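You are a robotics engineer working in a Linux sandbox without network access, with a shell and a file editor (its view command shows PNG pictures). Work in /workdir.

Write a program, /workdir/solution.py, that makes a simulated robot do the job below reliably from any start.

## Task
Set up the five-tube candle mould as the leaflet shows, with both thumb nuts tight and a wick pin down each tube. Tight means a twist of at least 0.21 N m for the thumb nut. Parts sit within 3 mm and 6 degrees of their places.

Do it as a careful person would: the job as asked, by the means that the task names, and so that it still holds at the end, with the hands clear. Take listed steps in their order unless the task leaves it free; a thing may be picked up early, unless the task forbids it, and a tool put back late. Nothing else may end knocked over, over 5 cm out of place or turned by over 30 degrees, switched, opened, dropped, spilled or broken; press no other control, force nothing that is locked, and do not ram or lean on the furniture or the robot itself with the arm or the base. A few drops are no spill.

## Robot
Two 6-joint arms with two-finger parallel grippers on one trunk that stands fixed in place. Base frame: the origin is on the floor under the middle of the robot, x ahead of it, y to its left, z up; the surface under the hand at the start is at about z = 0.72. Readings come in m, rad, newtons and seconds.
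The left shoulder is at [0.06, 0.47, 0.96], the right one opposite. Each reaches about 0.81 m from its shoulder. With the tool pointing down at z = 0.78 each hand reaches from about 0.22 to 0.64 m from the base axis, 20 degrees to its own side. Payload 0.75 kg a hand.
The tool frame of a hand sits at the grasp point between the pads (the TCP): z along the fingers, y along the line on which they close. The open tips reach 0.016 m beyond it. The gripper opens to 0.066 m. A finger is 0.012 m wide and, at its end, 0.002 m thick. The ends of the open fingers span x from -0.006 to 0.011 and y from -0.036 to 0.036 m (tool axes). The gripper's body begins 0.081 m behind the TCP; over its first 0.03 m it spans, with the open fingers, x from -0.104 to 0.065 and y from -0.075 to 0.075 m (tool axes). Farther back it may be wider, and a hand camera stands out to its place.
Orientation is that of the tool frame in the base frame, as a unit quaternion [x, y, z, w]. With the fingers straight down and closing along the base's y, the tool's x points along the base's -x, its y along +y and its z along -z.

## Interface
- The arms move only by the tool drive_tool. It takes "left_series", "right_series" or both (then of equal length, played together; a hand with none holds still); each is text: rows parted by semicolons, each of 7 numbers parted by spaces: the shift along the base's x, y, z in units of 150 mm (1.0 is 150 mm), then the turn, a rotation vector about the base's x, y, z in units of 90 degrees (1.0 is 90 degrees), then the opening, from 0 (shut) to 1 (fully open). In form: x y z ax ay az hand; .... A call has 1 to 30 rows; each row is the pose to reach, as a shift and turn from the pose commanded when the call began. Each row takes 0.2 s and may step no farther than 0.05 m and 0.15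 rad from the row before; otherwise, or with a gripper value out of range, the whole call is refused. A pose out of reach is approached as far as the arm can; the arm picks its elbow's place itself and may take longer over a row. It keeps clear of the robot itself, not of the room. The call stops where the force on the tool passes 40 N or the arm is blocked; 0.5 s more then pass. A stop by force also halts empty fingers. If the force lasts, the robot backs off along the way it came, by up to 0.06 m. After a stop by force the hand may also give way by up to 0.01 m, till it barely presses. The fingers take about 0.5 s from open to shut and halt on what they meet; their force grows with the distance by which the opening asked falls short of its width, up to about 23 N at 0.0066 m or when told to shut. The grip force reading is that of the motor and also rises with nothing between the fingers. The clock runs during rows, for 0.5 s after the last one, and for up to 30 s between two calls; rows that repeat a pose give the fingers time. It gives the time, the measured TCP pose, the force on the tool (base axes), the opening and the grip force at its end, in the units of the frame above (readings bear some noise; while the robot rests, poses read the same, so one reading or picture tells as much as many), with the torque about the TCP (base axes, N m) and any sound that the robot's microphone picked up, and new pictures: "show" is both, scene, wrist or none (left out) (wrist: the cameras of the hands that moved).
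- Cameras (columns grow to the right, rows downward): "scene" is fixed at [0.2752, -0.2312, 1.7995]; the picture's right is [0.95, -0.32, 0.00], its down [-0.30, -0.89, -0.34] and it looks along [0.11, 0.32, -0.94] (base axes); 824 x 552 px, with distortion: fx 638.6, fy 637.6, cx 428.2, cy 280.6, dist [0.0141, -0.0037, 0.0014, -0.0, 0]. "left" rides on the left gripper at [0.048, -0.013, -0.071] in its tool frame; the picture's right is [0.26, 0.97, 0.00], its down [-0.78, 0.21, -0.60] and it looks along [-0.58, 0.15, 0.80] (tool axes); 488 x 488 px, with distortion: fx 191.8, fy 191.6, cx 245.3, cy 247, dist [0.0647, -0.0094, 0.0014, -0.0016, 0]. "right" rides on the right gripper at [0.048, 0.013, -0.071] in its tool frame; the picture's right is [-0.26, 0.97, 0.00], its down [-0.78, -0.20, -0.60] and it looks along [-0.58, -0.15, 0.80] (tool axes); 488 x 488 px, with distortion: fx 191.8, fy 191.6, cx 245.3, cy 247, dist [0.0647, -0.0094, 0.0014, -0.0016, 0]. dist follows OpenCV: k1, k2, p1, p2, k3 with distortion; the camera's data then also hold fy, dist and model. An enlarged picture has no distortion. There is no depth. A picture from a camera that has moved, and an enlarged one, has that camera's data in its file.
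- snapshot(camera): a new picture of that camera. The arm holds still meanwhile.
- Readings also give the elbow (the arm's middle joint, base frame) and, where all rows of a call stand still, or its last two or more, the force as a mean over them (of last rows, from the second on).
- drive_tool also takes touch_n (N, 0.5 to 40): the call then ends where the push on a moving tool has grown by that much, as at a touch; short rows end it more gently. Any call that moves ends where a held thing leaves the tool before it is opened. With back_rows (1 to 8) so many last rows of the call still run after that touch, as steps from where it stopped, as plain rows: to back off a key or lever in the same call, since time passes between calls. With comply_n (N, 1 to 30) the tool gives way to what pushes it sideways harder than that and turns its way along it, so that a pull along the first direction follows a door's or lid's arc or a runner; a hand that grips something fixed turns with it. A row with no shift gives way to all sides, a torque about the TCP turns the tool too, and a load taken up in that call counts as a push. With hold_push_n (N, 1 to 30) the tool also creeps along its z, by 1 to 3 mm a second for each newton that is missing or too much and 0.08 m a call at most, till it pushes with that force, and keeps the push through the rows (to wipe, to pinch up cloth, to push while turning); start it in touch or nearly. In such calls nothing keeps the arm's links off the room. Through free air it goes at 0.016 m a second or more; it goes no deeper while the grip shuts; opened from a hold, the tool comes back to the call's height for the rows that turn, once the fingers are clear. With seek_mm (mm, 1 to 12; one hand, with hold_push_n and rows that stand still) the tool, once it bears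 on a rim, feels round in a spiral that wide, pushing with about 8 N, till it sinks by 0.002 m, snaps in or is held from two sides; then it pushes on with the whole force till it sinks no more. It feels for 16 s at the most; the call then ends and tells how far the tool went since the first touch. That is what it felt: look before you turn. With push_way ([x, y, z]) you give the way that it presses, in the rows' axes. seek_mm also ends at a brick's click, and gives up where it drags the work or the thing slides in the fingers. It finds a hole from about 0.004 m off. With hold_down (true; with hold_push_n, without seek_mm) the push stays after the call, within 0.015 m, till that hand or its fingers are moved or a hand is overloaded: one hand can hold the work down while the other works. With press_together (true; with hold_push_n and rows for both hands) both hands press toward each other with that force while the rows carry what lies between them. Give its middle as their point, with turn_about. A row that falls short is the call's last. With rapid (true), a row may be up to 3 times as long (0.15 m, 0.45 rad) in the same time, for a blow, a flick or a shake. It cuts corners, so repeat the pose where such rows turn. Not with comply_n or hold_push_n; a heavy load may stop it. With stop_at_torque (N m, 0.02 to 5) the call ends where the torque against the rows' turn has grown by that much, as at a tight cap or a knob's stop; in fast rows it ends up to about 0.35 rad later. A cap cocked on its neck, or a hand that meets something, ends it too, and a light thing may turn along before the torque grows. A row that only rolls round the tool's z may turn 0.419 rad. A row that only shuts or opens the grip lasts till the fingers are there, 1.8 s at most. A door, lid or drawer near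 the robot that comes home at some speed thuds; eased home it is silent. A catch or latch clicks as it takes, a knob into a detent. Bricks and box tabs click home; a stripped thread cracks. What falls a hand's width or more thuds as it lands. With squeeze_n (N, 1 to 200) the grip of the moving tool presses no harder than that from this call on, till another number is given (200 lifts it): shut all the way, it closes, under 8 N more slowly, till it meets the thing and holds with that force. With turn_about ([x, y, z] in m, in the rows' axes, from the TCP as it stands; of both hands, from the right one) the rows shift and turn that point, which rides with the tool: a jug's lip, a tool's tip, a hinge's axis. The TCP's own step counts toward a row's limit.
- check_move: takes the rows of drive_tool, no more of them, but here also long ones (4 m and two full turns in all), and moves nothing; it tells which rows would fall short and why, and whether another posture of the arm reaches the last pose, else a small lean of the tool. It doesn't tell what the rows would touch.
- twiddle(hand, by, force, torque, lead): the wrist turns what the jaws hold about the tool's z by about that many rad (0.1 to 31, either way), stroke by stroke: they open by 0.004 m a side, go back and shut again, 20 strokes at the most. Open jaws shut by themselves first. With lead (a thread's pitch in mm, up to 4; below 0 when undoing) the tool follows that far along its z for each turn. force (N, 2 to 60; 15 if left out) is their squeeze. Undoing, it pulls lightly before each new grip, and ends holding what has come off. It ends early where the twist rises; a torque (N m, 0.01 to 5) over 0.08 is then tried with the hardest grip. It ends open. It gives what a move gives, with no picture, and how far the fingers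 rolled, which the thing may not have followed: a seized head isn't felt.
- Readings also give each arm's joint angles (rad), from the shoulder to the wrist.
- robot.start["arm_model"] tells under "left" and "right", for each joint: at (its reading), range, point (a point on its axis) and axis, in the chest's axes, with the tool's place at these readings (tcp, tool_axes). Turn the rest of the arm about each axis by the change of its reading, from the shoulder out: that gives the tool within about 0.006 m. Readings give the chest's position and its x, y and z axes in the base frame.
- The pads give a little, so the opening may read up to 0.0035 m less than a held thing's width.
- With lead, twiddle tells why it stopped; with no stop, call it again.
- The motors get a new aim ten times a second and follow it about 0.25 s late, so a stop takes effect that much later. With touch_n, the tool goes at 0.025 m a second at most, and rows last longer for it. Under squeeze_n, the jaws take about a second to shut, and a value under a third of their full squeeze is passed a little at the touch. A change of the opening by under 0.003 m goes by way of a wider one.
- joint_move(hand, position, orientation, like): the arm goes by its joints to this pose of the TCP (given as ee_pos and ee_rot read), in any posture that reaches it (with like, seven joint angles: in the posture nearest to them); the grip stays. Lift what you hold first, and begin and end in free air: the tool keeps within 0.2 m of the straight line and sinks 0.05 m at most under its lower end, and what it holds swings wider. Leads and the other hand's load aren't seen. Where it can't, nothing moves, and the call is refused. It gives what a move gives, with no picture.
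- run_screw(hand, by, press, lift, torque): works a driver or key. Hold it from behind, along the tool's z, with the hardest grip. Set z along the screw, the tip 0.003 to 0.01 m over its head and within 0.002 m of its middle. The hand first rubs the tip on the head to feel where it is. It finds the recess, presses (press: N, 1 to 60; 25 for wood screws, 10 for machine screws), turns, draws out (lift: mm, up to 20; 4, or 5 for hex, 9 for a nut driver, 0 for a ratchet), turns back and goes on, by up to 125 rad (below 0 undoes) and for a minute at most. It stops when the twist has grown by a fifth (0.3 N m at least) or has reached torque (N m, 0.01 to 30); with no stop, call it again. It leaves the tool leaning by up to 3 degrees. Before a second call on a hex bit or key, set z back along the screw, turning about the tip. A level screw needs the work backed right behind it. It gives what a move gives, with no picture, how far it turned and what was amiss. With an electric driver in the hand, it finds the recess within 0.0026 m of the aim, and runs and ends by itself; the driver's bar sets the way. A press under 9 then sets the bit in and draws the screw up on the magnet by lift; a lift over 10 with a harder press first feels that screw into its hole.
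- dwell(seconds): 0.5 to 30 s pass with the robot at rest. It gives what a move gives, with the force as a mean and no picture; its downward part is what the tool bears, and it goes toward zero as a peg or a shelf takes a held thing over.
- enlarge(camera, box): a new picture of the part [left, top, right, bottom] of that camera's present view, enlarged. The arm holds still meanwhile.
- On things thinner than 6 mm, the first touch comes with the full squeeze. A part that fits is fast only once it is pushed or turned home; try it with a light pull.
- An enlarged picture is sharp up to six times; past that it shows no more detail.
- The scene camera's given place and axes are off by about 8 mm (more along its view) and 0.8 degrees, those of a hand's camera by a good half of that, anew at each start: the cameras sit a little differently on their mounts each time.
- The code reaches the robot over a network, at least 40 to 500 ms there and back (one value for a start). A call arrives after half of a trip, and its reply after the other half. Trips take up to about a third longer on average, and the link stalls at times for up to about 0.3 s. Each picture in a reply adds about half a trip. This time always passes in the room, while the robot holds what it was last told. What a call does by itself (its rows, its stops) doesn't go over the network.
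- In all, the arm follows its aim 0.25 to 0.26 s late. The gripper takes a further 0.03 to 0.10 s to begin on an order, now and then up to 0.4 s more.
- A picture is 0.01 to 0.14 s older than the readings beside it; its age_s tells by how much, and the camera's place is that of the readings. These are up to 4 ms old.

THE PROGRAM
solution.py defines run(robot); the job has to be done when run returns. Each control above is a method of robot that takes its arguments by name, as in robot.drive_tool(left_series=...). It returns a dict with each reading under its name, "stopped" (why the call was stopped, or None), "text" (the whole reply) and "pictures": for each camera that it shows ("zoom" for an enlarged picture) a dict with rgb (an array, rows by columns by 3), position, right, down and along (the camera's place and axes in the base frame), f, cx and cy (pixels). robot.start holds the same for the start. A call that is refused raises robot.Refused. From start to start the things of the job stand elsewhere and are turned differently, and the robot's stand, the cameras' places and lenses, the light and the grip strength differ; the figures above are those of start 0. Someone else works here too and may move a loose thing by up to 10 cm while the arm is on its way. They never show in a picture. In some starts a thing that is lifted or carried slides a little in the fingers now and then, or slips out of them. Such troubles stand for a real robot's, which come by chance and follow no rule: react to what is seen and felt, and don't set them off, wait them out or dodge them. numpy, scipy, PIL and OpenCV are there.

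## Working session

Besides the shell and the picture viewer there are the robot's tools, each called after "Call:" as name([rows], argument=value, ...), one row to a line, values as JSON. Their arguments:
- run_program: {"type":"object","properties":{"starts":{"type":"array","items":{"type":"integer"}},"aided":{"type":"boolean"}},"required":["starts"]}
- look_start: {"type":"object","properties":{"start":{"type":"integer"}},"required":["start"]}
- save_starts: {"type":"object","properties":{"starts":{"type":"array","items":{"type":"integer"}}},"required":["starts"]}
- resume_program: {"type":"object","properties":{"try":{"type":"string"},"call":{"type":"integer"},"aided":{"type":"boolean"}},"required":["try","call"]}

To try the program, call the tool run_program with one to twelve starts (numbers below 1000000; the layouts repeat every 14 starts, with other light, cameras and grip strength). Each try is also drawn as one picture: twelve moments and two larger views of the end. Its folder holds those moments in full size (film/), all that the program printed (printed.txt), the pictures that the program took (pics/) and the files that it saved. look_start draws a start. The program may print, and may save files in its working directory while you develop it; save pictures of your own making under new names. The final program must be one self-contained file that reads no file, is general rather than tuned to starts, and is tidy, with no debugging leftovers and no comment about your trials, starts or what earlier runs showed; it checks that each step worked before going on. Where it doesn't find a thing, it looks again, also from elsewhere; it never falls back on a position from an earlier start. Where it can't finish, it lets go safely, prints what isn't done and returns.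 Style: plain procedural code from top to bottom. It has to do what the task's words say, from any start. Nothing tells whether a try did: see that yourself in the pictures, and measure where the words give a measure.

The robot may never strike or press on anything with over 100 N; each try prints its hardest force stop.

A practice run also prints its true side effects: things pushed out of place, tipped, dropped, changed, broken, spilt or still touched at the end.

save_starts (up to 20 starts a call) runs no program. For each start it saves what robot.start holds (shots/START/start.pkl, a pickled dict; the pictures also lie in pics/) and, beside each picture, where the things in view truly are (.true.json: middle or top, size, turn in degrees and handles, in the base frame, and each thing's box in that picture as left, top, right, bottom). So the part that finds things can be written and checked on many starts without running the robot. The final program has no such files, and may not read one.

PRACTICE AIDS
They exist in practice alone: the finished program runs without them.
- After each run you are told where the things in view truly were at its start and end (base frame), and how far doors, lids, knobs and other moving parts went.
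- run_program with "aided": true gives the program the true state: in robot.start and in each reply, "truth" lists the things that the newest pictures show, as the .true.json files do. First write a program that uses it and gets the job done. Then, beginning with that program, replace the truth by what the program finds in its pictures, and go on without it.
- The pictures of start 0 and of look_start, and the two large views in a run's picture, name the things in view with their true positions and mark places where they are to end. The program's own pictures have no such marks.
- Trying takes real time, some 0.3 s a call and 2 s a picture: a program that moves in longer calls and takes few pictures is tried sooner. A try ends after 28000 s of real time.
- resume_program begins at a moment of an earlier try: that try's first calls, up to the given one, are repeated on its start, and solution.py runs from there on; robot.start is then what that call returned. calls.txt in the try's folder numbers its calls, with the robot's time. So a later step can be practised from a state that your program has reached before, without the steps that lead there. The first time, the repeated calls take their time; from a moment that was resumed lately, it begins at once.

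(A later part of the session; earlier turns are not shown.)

View /workdir/v/a.jpg

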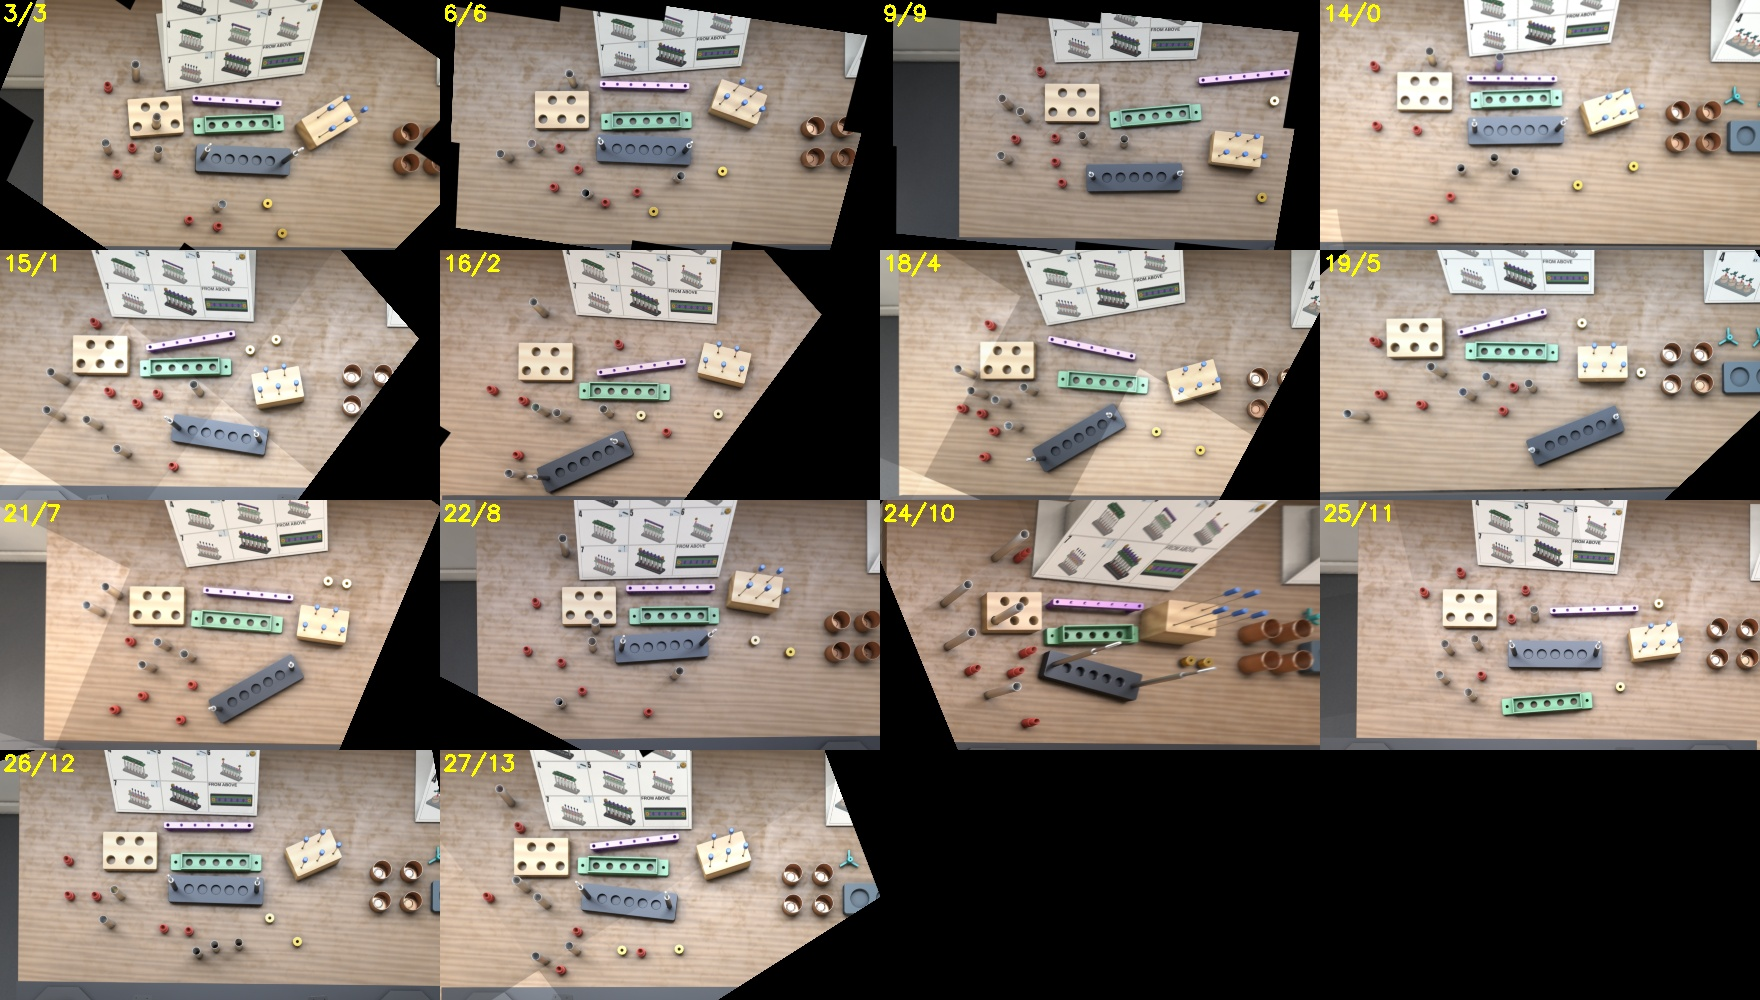

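```bash
cd /workdir && ls -la && cat build.sh && wc -l src/* && cat src/10_core.py src/20_shapes.py
```

```text
total 56
drwxr-xr-x 10 agent agent 4096 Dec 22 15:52 .
drwxr-xr-x 22 root  root  4096 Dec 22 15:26 ..
-rwxr-xr-x  1 agent agent  192 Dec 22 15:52 build.sh
drwxr-xr-x  2 agent agent 4096 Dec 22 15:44 exp
drwxr-xr-x  2 agent agent 4096 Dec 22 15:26 pics
drwxr-xr-x 18 agent agent 4096 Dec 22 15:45 runs
drwxr-xr-x 16 agent agent 4096 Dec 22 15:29 shots
-rw-r--r--  1 agent agent 6341 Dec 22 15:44 solution.py
drwxr-xr-x  2 agent agent 4096 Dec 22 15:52 src
drwxr-xr-x  3 agent agent 4096 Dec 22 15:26 start0
drwxr-xr-x  2 agent agent 4096 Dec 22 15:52 tools
drwxr-xr-x  2 agent agent 4096 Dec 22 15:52 v
#!/bin/bash
cd /workdir
if [ "$1" = dev ]; then shift; cat src/*.py tools/dev.py "$@" > solution.py; else cat src/*.py > solution.py; fi
python3 -m py_compile solution.py && wc -l solution.py
  130 src/10_core.py
   96 src/20_shapes.py
  155 src/30_fit.py
  138 src/40_robot.py
  519 total
"""Set up the five-tube candle mould: seals, tubes, trough, wick bar, thumb nuts, wick pins.

The program calibrates both arms and all cameras on the mould base, finds each part by fitting
its edges to the pictures, and sets it in under the eye of the hand's camera.
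Lengths are in mm, angles in rad, and poses are 4 x 4 matrices in the robot's base frame.
"""
import cv2
import numpy as np
from numpy.linalg import inv, norm
from scipy.ndimage import maximum_filter
from scipy.optimize import least_squares
from scipy.spatial import ConvexHull
from scipy.spatial.transform import Rotation

DEG = np.pi / 180
HANDS = ("left", "right")
SIDE = {"left": -1, "right": 1}
FULL_GAP = 66.0

WORLD = {}   # the robot, its last readings, the table height, the scene camera's correction
ARM = {}     # for each hand: link lengths, calibration, what it was last told, what it holds
THINGS = []  # what is on the table: dicts with kind, pose and, once set in, slot


# ---------------------------------------------------------------- poses

def shift(x=0.0, y=0.0, z=0.0):
    p = np.stack(np.broadcast_arrays(x, y, z), -1)
    T = np.tile(np.eye(4), p.shape[:-1] + (1, 1))
    T[..., :3, 3] = p
    return T


def turn(axis, angle):
    i, j = {"x": (1, 2), "y": (2, 0), "z": (0, 1)}[axis]
    T = np.tile(np.eye(4), np.shape(angle) + (1, 1))
    T[..., i, i] = T[..., j, j] = np.cos(angle)
    T[..., j, i] = np.sin(angle)
    T[..., i, j] = -np.sin(angle)
    return T


def to_pose(x):
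    """Pose from a shift and a rotation vector."""
    T = shift(*x[:3])
    T[:3, :3] = Rotation.from_rotvec(x[3:6]).as_matrix()
    return T


def to_vector(T):
    return np.r_[T[:3, 3], Rotation.from_matrix(T[:3, :3]).as_rotvec()]


def apply(T, points):
    return np.asarray(points, float) @ T[:3, :3].T + T[:3, 3]


def adjoint(T):
    A = np.zeros((6, 6))
    A[:3, :3] = A[3:, 3:] = T[:3, :3]
    A[:3, 3:] = np.cross(T[:3, 3], T[:3, :3].T).T
    return A


def spread(x, y, z, about_x, about_y, about_z, frame=np.eye(4)):
    """Covariance of a pose from deviations in mm and degrees, taken in a frame given in the part's own."""
    A = adjoint(frame) * [x, y, z, about_x * DEG, about_y * DEG, about_z * DEG]
    return A @ A.T


def yaw_of(T):
    return np.arctan2(T[1, 0], T[0, 0])


def lean_of(T):
    return np.arccos(np.clip(T[2, 2], -1, 1))


def upright(T):
    return shift(*T[:3, 3]) @ turn("z", yaw_of(T))


# ---------------------------------------------------------------- kinematics

LINK_TO_TOOL = turn("y", np.pi / 2)
JOINT_LOW = np.array([-0.9, -0.9, 0.42, -1.6, 0.22, -2.95])
JOINT_HIGH = np.array([1.8, 1.16, 2.6, 1.6, 2.1, 2.95])


def links(hand, q):
    """Poses of the elbow, the wrist and the tool for joint angles q[..., 6]."""
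    arm, s = ARM[hand], SIDE[hand]
    q = np.moveaxis(np.asarray(q, float), -1, 0)
    elbow = shift(*arm["shoulder"]) @ turn("z", s * q[0]) @ turn("y", q[1] + arm["crook"]) @ shift(z=arm["upper"])
    wrist = elbow @ turn("y", q[2] - arm["crook"] - np.pi / 2) @ shift(x=arm["fore"])
    tool = wrist @ turn("x", s * q[3]) @ turn("y", q[4]) @ turn("x", s * q[5]) @ shift(x=arm["hand"]) @ LINK_TO_TOOL
    return elbow, wrist, tool


def forward(hand, q):
    return links(hand, q)[2]


def inverse(hand, T):
    """Joint angles, elbow up, for tool poses T[..., 4, 4]."""
    arm, s = ARM[hand], SIDE[hand]
    a, b = arm["upper"], arm["fore"]
    w = T[..., :3, 3] - T[..., :3, 2] * arm["hand"] - arm["shoulder"]
    d = np.clip(norm(w, axis=-1), 50, a + b - 1e-6)
    azimuth = np.arctan2(w[..., 1], w[..., 0])
    rise = np.arctan2(w[..., 2], norm(w[..., :2], axis=-1))
    q1 = np.pi / 2 - rise - np.arccos((a * a + d * d - b * b) / (2 * a * d)) - arm["crook"]
    q2 = np.pi - np.arccos((a * a + b * b - d * d) / (2 * a * b)) + arm["crook"]
    M = turn("y", np.pi / 2 - q1 - q2) @ turn("z", -azimuth) @ T @ LINK_TO_TOOL.T
    return np.stack([s * azimuth, q1, q2, s * np.arctan2(M[..., 1, 0], -M[..., 2, 0]),
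                     np.arccos(np.clip(M[..., 0, 0], -1, 1)), s * np.arctan2(M[..., 0, 1], M[..., 0, 2])], -1)


def joint_room(hand, q):
    """How far true joint angles stay inside their range; negative where they leave it."""
    read = q - ARM[hand]["offset"]
    return np.minimum(read - JOINT_LOW, JOINT_HIGH - read).min(-1)


def jacobian(hand, q):
    """Motion of the tool, in its own axes, for a turn of each joint."""
    D = inv(forward(hand, q)) @ forward(hand, q + 1e-5 * np.eye(6))
    return np.array([D[:, 0, 3], D[:, 1, 3], D[:, 2, 3], D[:, 2, 1], D[:, 0, 2], D[:, 1, 0]]) / 1e-5


# ---------------------------------------------------------------- shapes of the parts
# A shape has edges (rows of point and direction), round walls, whose outline depends on the
# viewpoint, and convex solids that hide what lies behind them. Its origin is under its middle.

SOCKETS = (-80, -40, 0, 40, 80)
POSTS = (-120, 120)


def ring(x, z, r, n):
    a = (np.arange(n) + 0.5) * 2 * np.pi / n
    return np.c_[x + r * np.cos(a), r * np.sin(a), np.full(n, z), -np.sin(a), np.cos(a), np.zeros(n)]


def segment(a, b, n):
    a, d = np.array(a, float), np.subtract(b, a)
    return np.c_[a + np.outer((np.arange(n) + 0.5) / n, d), np.tile(d / norm(d), (n, 1))]


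def rectangle(x, y, z, corner, n_long, n_short):
    return np.vstack([segment((corner - x, s * y, z), (x - corner, s * y, z), n_long) for s in (1, -1)]
                     + [segment((s * x, corner - y, z), (s * x, y - corner, z), n_short) for s in (1, -1)])


def dodecagon(z, r):
    corners = [(r * np.cos(a), r * np.sin(a), z) for a in (np.arange(13) + 0.5) * np.pi / 6]
    return np.vstack([segment(a, b, 4) for a, b in zip(corners, corners[1:])])


def hull(points):
    return np.unique(ConvexHull(points).equations.round(5), axis=0)


def slab(x0, x1, y0, y1, z0, z1, corner=0.0):
    return hull([(x + sx * a, y + sy * b, z) for x, sx in ((x0, 1), (x1, -1)) for y, sy in ((y0, 1), (y1, -1))
                 for z in (z0, z1) for a, b in ((corner, 0), (0, corner))])


def cone(x, z0, z1, r0, r1):
    return hull([(x + r * np.cos(a), r * np.sin(a), z) for z, r in ((z0, r0), (z1, r1))
                 for a in np.arange(16) * np.pi / 8])


def shape(edges, walls, solids):
    return {"edges": np.vstack(edges), "walls": walls, "solids": solids}


SHAPES = {
    "base": shape(
        [ring(x, 16, 14.45, 40) for x in SOCKETS] + [ring(x, 102, 7.35, 20) for x in POSTS]
        + [ring(x, 148, 3.0, 16) for x in POSTS]
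        + [rectangle(139.55, 39.55, 16, 7, 50, 14), rectangle(140, 40, 0.4, 7, 24, 8)],
        [(x, 18, 100, 7.4, 14) for x in POSTS] + [(x, 104, 146, 3.8, 14) for x in POSTS],
        [slab(-139.5, 139.5, -39.5, 39.5, 0, 16, 4)] + [cone(x, 5, 102, 7.3, 7.3) for x in POSTS]
        + [cone(x, 50, 147, 3.75, 3.75) for x in POSTS]),
    "seal": shape(
        [ring(0, 30, 7.9, 24), ring(0, 17.8, 12.95, 48), ring(0, 0.5, 12.95, 48)],
        [(0, 2, 17, 12.95, 8), (0, 20, 25, 9.9, 4)],
        [cone(0, 0, 17.8, 12.95, 12.95), cone(0, 5, 25, 9.9, 9.9), cone(0, 25, 30, 9.9, 7.9)]),
    "tube": shape(
        [ring(0, 80, 10.65, 40), ring(0, 80, 11.7, 40), ring(0, 0.3, 11.95, 40)],
        [(0, 2, 78, 11.95, 24)],
        [cone(0, 0, 79.8, 11.9, 11.9)]),
    "trough": shape(
        [ring(x, 10, 10.75, 32) for x in SOCKETS] + [ring(x, 10, 4.75, 24) for x in POSTS]
        + [rectangle(135, 24, 0.4, 6, 30, 8), rectangle(101.7, 23.65, 22, 4, 30, 8), rectangle(99, 20.8, 22, 1, 30, 8)]
        + [segment((s * 134.6, -18, 10), (s * 134.6, 18, 10), 10) for s in (1, -1)]
        + [segment((s * 106, t * 23.65, 10), (s * 129, t * 23.65, 10), 6) for s in (1, -1) for t in (1, -1)],
        [],
        [slab(-134.6, 134.6, -23.6, 23.6, 0, 10, 3), slab(-101.7, 101.7, 20.8, 23.6, 1, 22),
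         slab(-101.7, 101.7, -23.6, -20.8, 1, 22), slab(99, 101.7, -22, 22, 1, 22), slab(-101.7, -99, -22, 22, 1, 22)]),
    "bar": shape(
        [ring(x, 22, 4.42, 24) for x in SOCKETS] + [ring(x, 22, 4.75, 24) for x in POSTS]
        + [ring(x, 0.3, 8.95, 20) for x in POSTS] + [rectangle(131.75, 8.72, 22, 4, 50, 5), rectangle(132, 9, 14.3, 4, 24, 2)],
        [],
        [slab(-131.7, 131.7, -8.7, 8.7, 14, 22, 2)] + [cone(x, 0, 15, 8.9, 8.9) for x in POSTS]),
    "nut": shape(
        [ring(0, 12, 4.4, 24), dodecagon(12, 13.6), dodecagon(0.6, 14)],
        [(0, 2, 10, 13.8, 4)],
        [cone(0, 0, 12, 13.4, 13.4)]),
    "pin": shape(
        [ring(0, 123, 5.2, 16), ring(0, 121.8, 6.4, 24), ring(0, 105.5, 6.3, 24)],
        [(0, 106, 121, 6.4, 8), (0, 55, 104, 1.45, 16)],
        [cone(0, 105, 121.8, 6.25, 6.25)]),
}


def finger_solids(gap):
    solids = []
    for s in (1, -1):
        tip = [(x, s * (gap / 2 + y), 17) for x in (-5, 10) for y in (-0.5, 3)]
        waist = [(x, s * (gap / 2 + y), -32) for x in (-23, 20) for y in (2, 26)]
        root = [(x, s * (gap / 2 + y), z) for x in (-29, 29) for y in (3, 28) for z in (-43, -62)]
        solids += [hull(tip + waist), hull(waist + root)]
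    return solids
```

```bash
cd /workdir && cat src/30_fit.py src/40_robot.py tools/off.py tools/mk_mos.py
```

```text
# ---------------------------------------------------------------- fitting shapes to pictures
# A picture is a dict with rgb, f, centre, pose (of the camera) and screens (what of the robot is in view).

def project(pic, points):
    Q = apply(inv(pic["pose"]), points)
    return Q[..., :2] / np.maximum(Q[..., 2:], 1.0) * pic["f"] + pic["centre"]


def onto_plane(pic, pixels, z):
    pixels = np.asarray(pixels, float)
    rays = np.concatenate([(pixels - pic["centre"]) / pic["f"], np.ones_like(pixels[..., :1])], -1) @ pic["pose"][:3, :3].T
    eye = pic["pose"][:3, 3]
    return eye + rays * (z - eye[2]) / np.minimum(rays[..., 2:], -1e-3)


def in_frame(pic, pixels, margin=3):
    return ((pixels > margin) & (pixels < np.array(pic["rgb"].shape[1::-1]) - 1 - margin)).all(-1)


def outline(form, eye):
    edges = [form["edges"]]
    for x, z0, z1, r, n in form["walls"]:
        d = eye[:2] - [x, 0]
        for a in np.arctan2(d[1], d[0]) + np.array([1, -1]) * np.arccos(min(1, r / norm(d))):
            u, v = x + r * np.cos(a), r * np.sin(a)
            edges.append(segment((u, v, z0), (u, v, z1), n))
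    return np.vstack(edges)


def hidden(points, eye, solids, margin):
    """Which points have a solid, grown by margin, between them and the eye."""
    out = np.zeros(len(points), bool)
    for planes in solids:
        a = points @ planes[:, :3].T + planes[:, 3] - margin
        b = planes[:, :3] @ eye + planes[:, 3] - margin
        t = a / np.where(a == b, 1e-9, a - b)
        out |= np.where(a > b, t, 0).max(1, initial=0) < np.where(a < b, t, 1).min(1, initial=1)
    return out


def visible_edges(pic, form, T, others=()):
    eye = pic["pose"][:3, 3]
    edges = outline(form, apply(inv(T), eye))
    edges = edges[in_frame(pic, project(pic, apply(T, edges[:, :3])))]
    edges = edges[~hidden(edges[:, :3], apply(inv(T), eye), form["solids"], -0.15)]
    for pose, solids in pic["screens"] + [(t["pose"], SHAPES[t["kind"]]["solids"]) for t in others]:
        edges = edges[~hidden(apply(inv(pose) @ T, edges[:, :3]), apply(inv(pose), eye), solids, 0.6)]
    return edges


def edge_pixels(pic, edges, T):
    """Where the edge points fall in the picture, and the edges' normals there."""
    at = project(pic, apply(T, edges[:, :3]))
    along = project(pic, apply(T, edges[:, :3] + 0.01 * edges[:, 3:])) - at
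    along /= norm(along, axis=1, keepdims=True) + 1e-12
    return at, np.c_[along[:, 1], -along[:, 0]]


def edge_jacobian(pic, edges, T, normals):
    """Motion of the edge points along the given picture directions for a change of the pose."""
    M = inv(pic["pose"]) @ T
    Q = apply(M, edges[:, :3])
    normals = np.broadcast_to(normals, (len(Q), 2))
    g = (np.c_[normals, -(normals * Q[:, :2]).sum(1) / Q[:, 2]] * pic["f"] / Q[:, 2:]) @ M[:3, :3]
    return np.c_[g, np.cross(edges[:, :3], g)]


def edge_candidates(pic, at, normals, reach):
    """Offsets and strengths (0 to 1) of the colour steps along each normal."""
    if "smooth" not in pic:
        pic["smooth"] = cv2.GaussianBlur(pic["rgb"].astype("f4"), (0, 0), 0.6)
    s = np.arange(-reach - 1, reach + 1.01, 0.5)
    line = at[:, None] + s[None, :, None] * normals[:, None]
    aside = np.c_[-normals[:, 1], normals[:, 0]][:, None]
    colour = sum(cv2.remap(pic["smooth"], (line + k * aside).astype("f4"), None, cv2.INTER_LINEAR,
                           borderMode=cv2.BORDER_REPLICATE) for k in (-1.5, 0, 1.5)) / 3
    slope = norm(colour[:, 2:] - colour[:, :-2], axis=2)
    before, here, after = slope[:, :-2], slope[:, 1:-1], slope[:, 2:]
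    peak = (here > before) & (here >= after) & (here > 4)
    offset = s[2:-2] + np.where(peak, 0.25 * (before - after) / np.minimum(before - 2 * here + after, -1e-6), 0)
    return offset, np.where(peak, here / (here + 12), 0)


def refine(pics, form, T, prior, cov, others=(), widths=(3, 2, 1.3, 0.9)):
    """Pull a pose onto the nearest edges. Gives the pose, its score (0 to 1) and what the pictures tell of it."""
    seen = [(pic, visible_edges(pic, form, T, others)) for pic in pics]
    seen = [(pic, edges) for pic, edges in seen if len(edges)]
    count = sum(len(edges) for _, edges in seen)
    if count < 12:
        return {"pose": T, "score": 0.0, "count": count, "info": np.zeros((6, 6))}
    stiffness = inv(cov)
    for width in widths:
        rows = []
        for pic, edges in seen:
            at, normals = edge_pixels(pic, edges, T)
            rows.append(edge_candidates(pic, at, normals, np.ceil(2.5 * width)) + (edge_jacobian(pic, edges, T, normals),))
        offset, strength, J = (np.vstack(column) for column in zip(*rows))
        x, away = np.zeros(6), to_vector(inv(prior) @ T)
        for _ in range(5):
            match = strength * np.exp(-0.5 * ((offset - (J @ x)[:, None]) / width) ** 2)
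            best = (np.arange(count), match.argmax(1))
            weighted = J.T * match[best] / (2 * width) ** 2
            x = np.linalg.solve(weighted @ J + stiffness, weighted @ offset[best] - stiffness @ away)
        T = T @ to_pose(x)
    return {"pose": T, "score": match[best].mean(), "count": count, "info": weighted @ J}


def edge_directions(rgb, blur):
    """For each pixel the doubled angle of its edge as a vector, short where the edge is faint."""
    smooth = cv2.GaussianBlur(rgb.astype("f4"), (0, 0), 0.8)
    gx, gy = cv2.Sobel(smooth, -1, 1, 0) / 8, cv2.Sobel(smooth, -1, 0, 1) / 8
    field = np.dstack([(gx * gx - gy * gy).sum(2), 2 * (gx * gy).sum(2)])
    return cv2.GaussianBlur(field / (norm(field, axis=2, keepdims=True) + 50), (0, 0), blur)


def fit(pics, form, prior, cov, others=(), draws=24):
    """Search the poses that cov allows about the prior in the first picture, and refine the best in all."""
    pic = pics[0]
    edges = visible_edges(pic, form, prior, others)
    expected = len(edges)
    if expected < 12:
        return refine(pics, form, prior, prior, cov, others)
    edges = edges[::1 + expected // 200]
    slide = np.array([edge_jacobian(pic, edges, prior, axis).mean(0) for axis in np.eye(2)])
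    slide_cov = slide @ cov @ slide.T
    gain = cov @ slide.T @ inv(slide_cov)
    reach = np.clip(3.5 * np.sqrt(np.diag(slide_cov)) // 3, 1, 30)
    grid = 3 * np.stack(np.meshgrid(*(np.arange(-r, r + 1) for r in reach)), -1).reshape(-1, 2)
    grid = grid[((grid @ inv(slide_cov + np.eye(2))) * grid).sum(1) < 14]
    at = edge_pixels(pic, edges, prior)[0]
    low = np.maximum(at.min(0) - 3 * reach - 30, 0).astype(int)
    high = (at.max(0) + 3 * reach + 30).astype(int)
    field = edge_directions(pic["rgb"][low[1]:high[1], low[0]:high[0]], 1.8)
    random, root, guesses = np.random.default_rng(0), np.linalg.cholesky(cov), []
    for i in range(draws):
        x = root @ random.normal(size=6) * min(i / 6, 1.2)
        T = prior @ to_pose(x - gain @ slide @ x)
        at, n = edge_pixels(pic, edges, T)
        found = cv2.remap(field, (grid[:, None] + at - low).astype("f4"), None, cv2.INTER_NEAREST)
        votes = found[..., 0] @ (n[:, 0] ** 2 - n[:, 1] ** 2) + found[..., 1] @ (2 * n[:, 0] * n[:, 1])
        guesses.append((votes.max(), T, at + grid[votes.argmax()]))
    starts = [prior]
    for _, T, target in sorted(guesses, key=lambda g: -g[0])[:max(2, draws // 4)]:
        for _ in range(3):
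            J = np.vstack([edge_jacobian(pic, edges, T, axis) for axis in np.eye(2)]) / 8
            miss = (target - project(pic, apply(T, edges[:, :3]))).T.ravel() / 8
            T = T @ to_pose(np.linalg.solve(J.T @ J + inv(cov), J.T @ miss - inv(cov) @ to_vector(inv(prior) @ T)))
        starts.append(T)
    results = [refine([pic], form, T, prior, cov, others, (4, 2.5, 1.5, 1.1)) for T in starts]
    for r in results:
        away = to_vector(inv(prior) @ r["pose"])
        r["merit"] = r["score"] * min(1, r["count"] / expected + 0.1) - 0.002 * away @ inv(cov) @ away
    return refine(pics, form, max(results, key=lambda r: r["merit"])["pose"], prior, cov, others)


# ---------------------------------------------------------------- readings and pictures

def call(control, **arguments):
    reply = getattr(WORLD["robot"], control)(**arguments)
    WORLD["readings"].update(reply)
    return reply


def camera_pose(data):
    T = shift(*np.array(data["position"]) * 1000)
    T[:3, :3] = Rotation.from_matrix(np.c_[data["right"], data["down"], data["along"]]).as_matrix()
    return T


def read_joints(hand):
    """The motors' angles, sharpened by the finer reading of the tool's position."""
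    readings = WORLD["readings"]
    q = np.delete(readings[hand + "_joint angles"], 2)
    T = shift(*np.array(readings[hand + "_ee_pos"]) * 1000)
    T[:3, :3] = Rotation.from_quat(readings[hand + "_ee_rot"]).as_matrix()
    weight = np.array([20, 20, 20, 1500, 1500, 1500])
    J = jacobian(hand, q) * weight[:, None]
    return q + np.linalg.solve(J.T @ J + 2500 ** 2 * np.eye(6), J.T @ (to_vector(inv(forward(hand, q)) @ T) * weight))


def joints(hand):
    """The calibrated joint angles."""
    return read_joints(hand) + ARM[hand]["offset"]


def tool_pose(hand):
    return forward(hand, joints(hand))


def finger_gap(hand):
    return WORLD["readings"][hand + "_finger_gap"] * 1000


def set_up(robot):
    start = robot.start
    THINGS.clear()
    WORLD.clear()
    WORLD.update(robot=robot, readings=dict(start), table=720.0, scene=camera_pose(start["pictures"]["scene"]),
                 fixtures=[])
    chest = np.round(start["chest position"], 3) * 1000
    for hand in HANDS:
        model = start["arm_model"][hand]
        shoulder, elbow, wrist, tcp = (np.array(p) * 1000 + chest for p in
                                       (model["point"][1], model["point"][3], model["point"][5], model["tcp"]))
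        upper = elbow - shoulder
        outward = turn("z", SIDE[hand] * model["at"][0])[:3, 0]
        arm = ARM[hand] = {"shoulder": shoulder, "upper": norm(upper), "fore": norm(wrist - elbow),
                           "hand": norm(tcp - wrist), "crook": np.arctan2(upper @ outward, upper[2]) - model["at"][1],
                           "offset": np.zeros(6), "remount": np.eye(4), "gap": FULL_GAP, "held": None, "slack": np.zeros(6)}
        arm["rest"] = read_joints(hand)
        arm["mount"] = inv(forward(hand, arm["rest"])) @ camera_pose(start["pictures"][hand])


def limb(a, b, radius):
    corners = radius * np.array([(x, y, z) for x in (-1, 1) for y in (-1, 1) for z in (-1, 1)])
    return hull(np.vstack([a + corners, b + corners]))


def robot_screens(camera):
    """The parts of the robot that may hide something from a camera, as pairs of pose and solids."""
    screens = []
    for hand in HANDS:
        elbow, wrist, tool = links(hand, joints(hand))
        solids = finger_solids(finger_gap(hand))
        if camera != hand:
            solids += [slab(-36, 36, -78, 78, -102, -68), slab(-106, 0, -24, 24, -135, -78),
                       slab(0, 68, -27, 27, -98, -68), slab(-40, 30, -32, 32, -230, -100)]
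            screens.append((np.eye(4), [limb(elbow[:3, 3], wrist[:3, 3], 36), limb(ARM[hand]["shoulder"], elbow[:3, 3], 40)]))
        screens.append((tool, solids))
    return screens


def enlarged(camera, box):
    data = call("enlarge", camera=camera, box=[int(round(v)) for v in box])["pictures"]["zoom"]
    pic = {"rgb": data["rgb"], "f": data["f"], "centre": np.array([data["cx"], data["cy"]]),
           "pose": WORLD["scene"], "screens": robot_screens(camera)}
    if camera in HANDS:
        arm = ARM[camera]
        pic["read"] = inverse(camera, camera_pose(data) @ inv(arm["mount"]))
        pic["tool"] = forward(camera, pic["read"] + arm["offset"])
        pic["pose"] = pic["tool"] @ arm["remount"] @ arm["mount"]
    return pic


def lens_pixels(camera, points):
    """Where points lie in a camera's plain picture, and that picture's size."""
    lens = WORLD["robot"].start["pictures"][camera]
    pose = WORLD["scene"] if camera == "scene" else tool_pose(camera) @ ARM[camera]["remount"] @ ARM[camera]["mount"]
    Q = apply(inv(pose), points)
    xy = np.clip(Q[:, :2] / np.maximum(Q[:, 2:], 1.0), -1.4, 1.4)
    k1, k2 = lens.get("dist", (0, 0))[:2]
    r2 = (xy ** 2).sum(1, keepdims=True)
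    return xy * (1 + k1 * r2 + k2 * r2 ** 2) * lens["f"] + [lens["cx"], lens["cy"]], np.array(lens["rgb"].shape[1::-1])


def look_at(camera, points, margin):
    """A picture enlarged as far as it still shows the points with margin mm round them."""
    around = margin * np.vstack([np.eye(3), -np.eye(3)])
    pixels, size = lens_pixels(camera, (np.reshape(points, (-1, 1, 3)) + around).reshape(-1, 3))
    pixels = np.clip(pixels, 0, size)
    half = size / 2 * np.clip((np.ptp(pixels, axis=0) / size).max(), 1 / 6, 1.0 if camera == "scene" else 0.72)
    middle = np.clip((pixels.min(0) + pixels.max(0)) / 2, half, size - half)
    return enlarged(camera, np.r_[middle - half, middle + half])


def points_of(kind, T):
    return apply(T, outline(SHAPES[kind], np.array([0.0, 500.0, 0.0]))[:, :3])


def mosaic(camera, points, across):
    """One sharp picture of the points, joined from enlarged tiles."""
    pixels, size = lens_pixels(camera, points)
    span, tiles = size / across * 1.1, []
    for cell in np.unique(pixels * across // size, axis=0):
        if ((cell >= 0) & (cell < across)).all():
            corner = cell / (across - 1) * (size - span)
            tiles.append(enlarged(camera, np.r_[corner, corner + span]))
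    return joined(tiles)


def joined(tiles):
    f = np.mean([t["f"] for t in tiles])
    low = np.min([-t["centre"] * f / t["f"] for t in tiles], 0)
    high = np.max([(t["rgb"].shape[1::-1] - t["centre"]) * f / t["f"] for t in tiles], 0)
    size = tuple(int(v) for v in high - low)
    rgb = np.zeros(size[::-1] + (3,), np.uint8)
    for t in tiles:
        M = np.c_[np.eye(2) * f / t["f"], -t["centre"] * f / t["f"] - low]
        covered = cv2.warpAffine(np.ones(t["rgb"].shape[:2], np.uint8), M, size, flags=cv2.INTER_NEAREST) > 0
        rgb[covered] = cv2.warpAffine(t["rgb"], M, size, flags=cv2.INTER_CUBIC, borderMode=cv2.BORDER_REPLICATE)[covered]
    return dict(tiles[-1], rgb=rgb, f=f, centre=-low)


import os
os.environ['OMP_NUM_THREADS']=os.environ['OPENBLAS_NUM_THREADS']='1'
import glob,pickle,time,sys,json
exec(compile(''.join(open(f).read() for f in sorted(glob.glob('/workdir/src/*.py'))),'solution.py','exec'))
np.set_printoptions(precision=2,suppress=True,linewidth=200)
def tile(ims,cols):
    ims=list(ims); ims+=[ims[0]*0]*(-len(ims)%cols)
    return np.vstack([np.hstack(ims[i:i+cols]) for i in range(0,len(ims),cols)])
def draw(pic,items,others=(),z=1,col=(0,255,255),im=None):
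    if im is None: im=cv2.resize(pic['rgb'][...,::-1],None,fx=z,fy=z,interpolation=cv2.INTER_CUBIC)
    for sh,T in items:
        e=visible_edges(pic,sh,T,others)
        for u in project(pic,apply(T,e[:,:3])): cv2.circle(im,tuple(np.round(((u+.5)*z-.5)*16).astype(int)),12,col,-1,cv2.LINE_AA,4)
    return im
exec(open('tools/off.py').read())
import types
out={}; ims=[]
for run in sorted(glob.glob('runs/004*')+glob.glob('runs/005*')):
    D=pickle.load(open(run+'/log.pkl','rb')); set_up(types.SimpleNamespace(start=D['start']))
    tl=[l['reply']['pictures']['zoom'] for l in D['log'] if l['tag']=='tile']
    pic=joined([dict(rgb=d['rgb'],f=d['f'],centre=np.array([d['cx'],d['cy']]),pose=WORLD['scene'],screens=[]) for d in tl])
    tr=[l for l in D['log'] if l['tag']=='scene'][0]['reply']['truth']
    s=int(run.split('start')[1]); out[s]=(pic,tr)
    X,Y=np.meshgrid(np.arange(900,150,-3.),np.arange(680,-640,-3.),indexing='ij')
    im=cv2.remap(cv2.GaussianBlur(pic['rgb'][...,::-1],(0,0),1.5),project(pic,np.dstack([X,Y,0*X+720])).astype('f4'),None,1); cv2.putText(im,f'{s}/{s%14}',(3,20),0,.7,(0,255,255),2); ims.append(im)
print(ARM['left'])
pickle.dump(out,open('v/mos.pkl','wb')); cv2.imwrite('v/a.jpg',tile(ims,4))
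```

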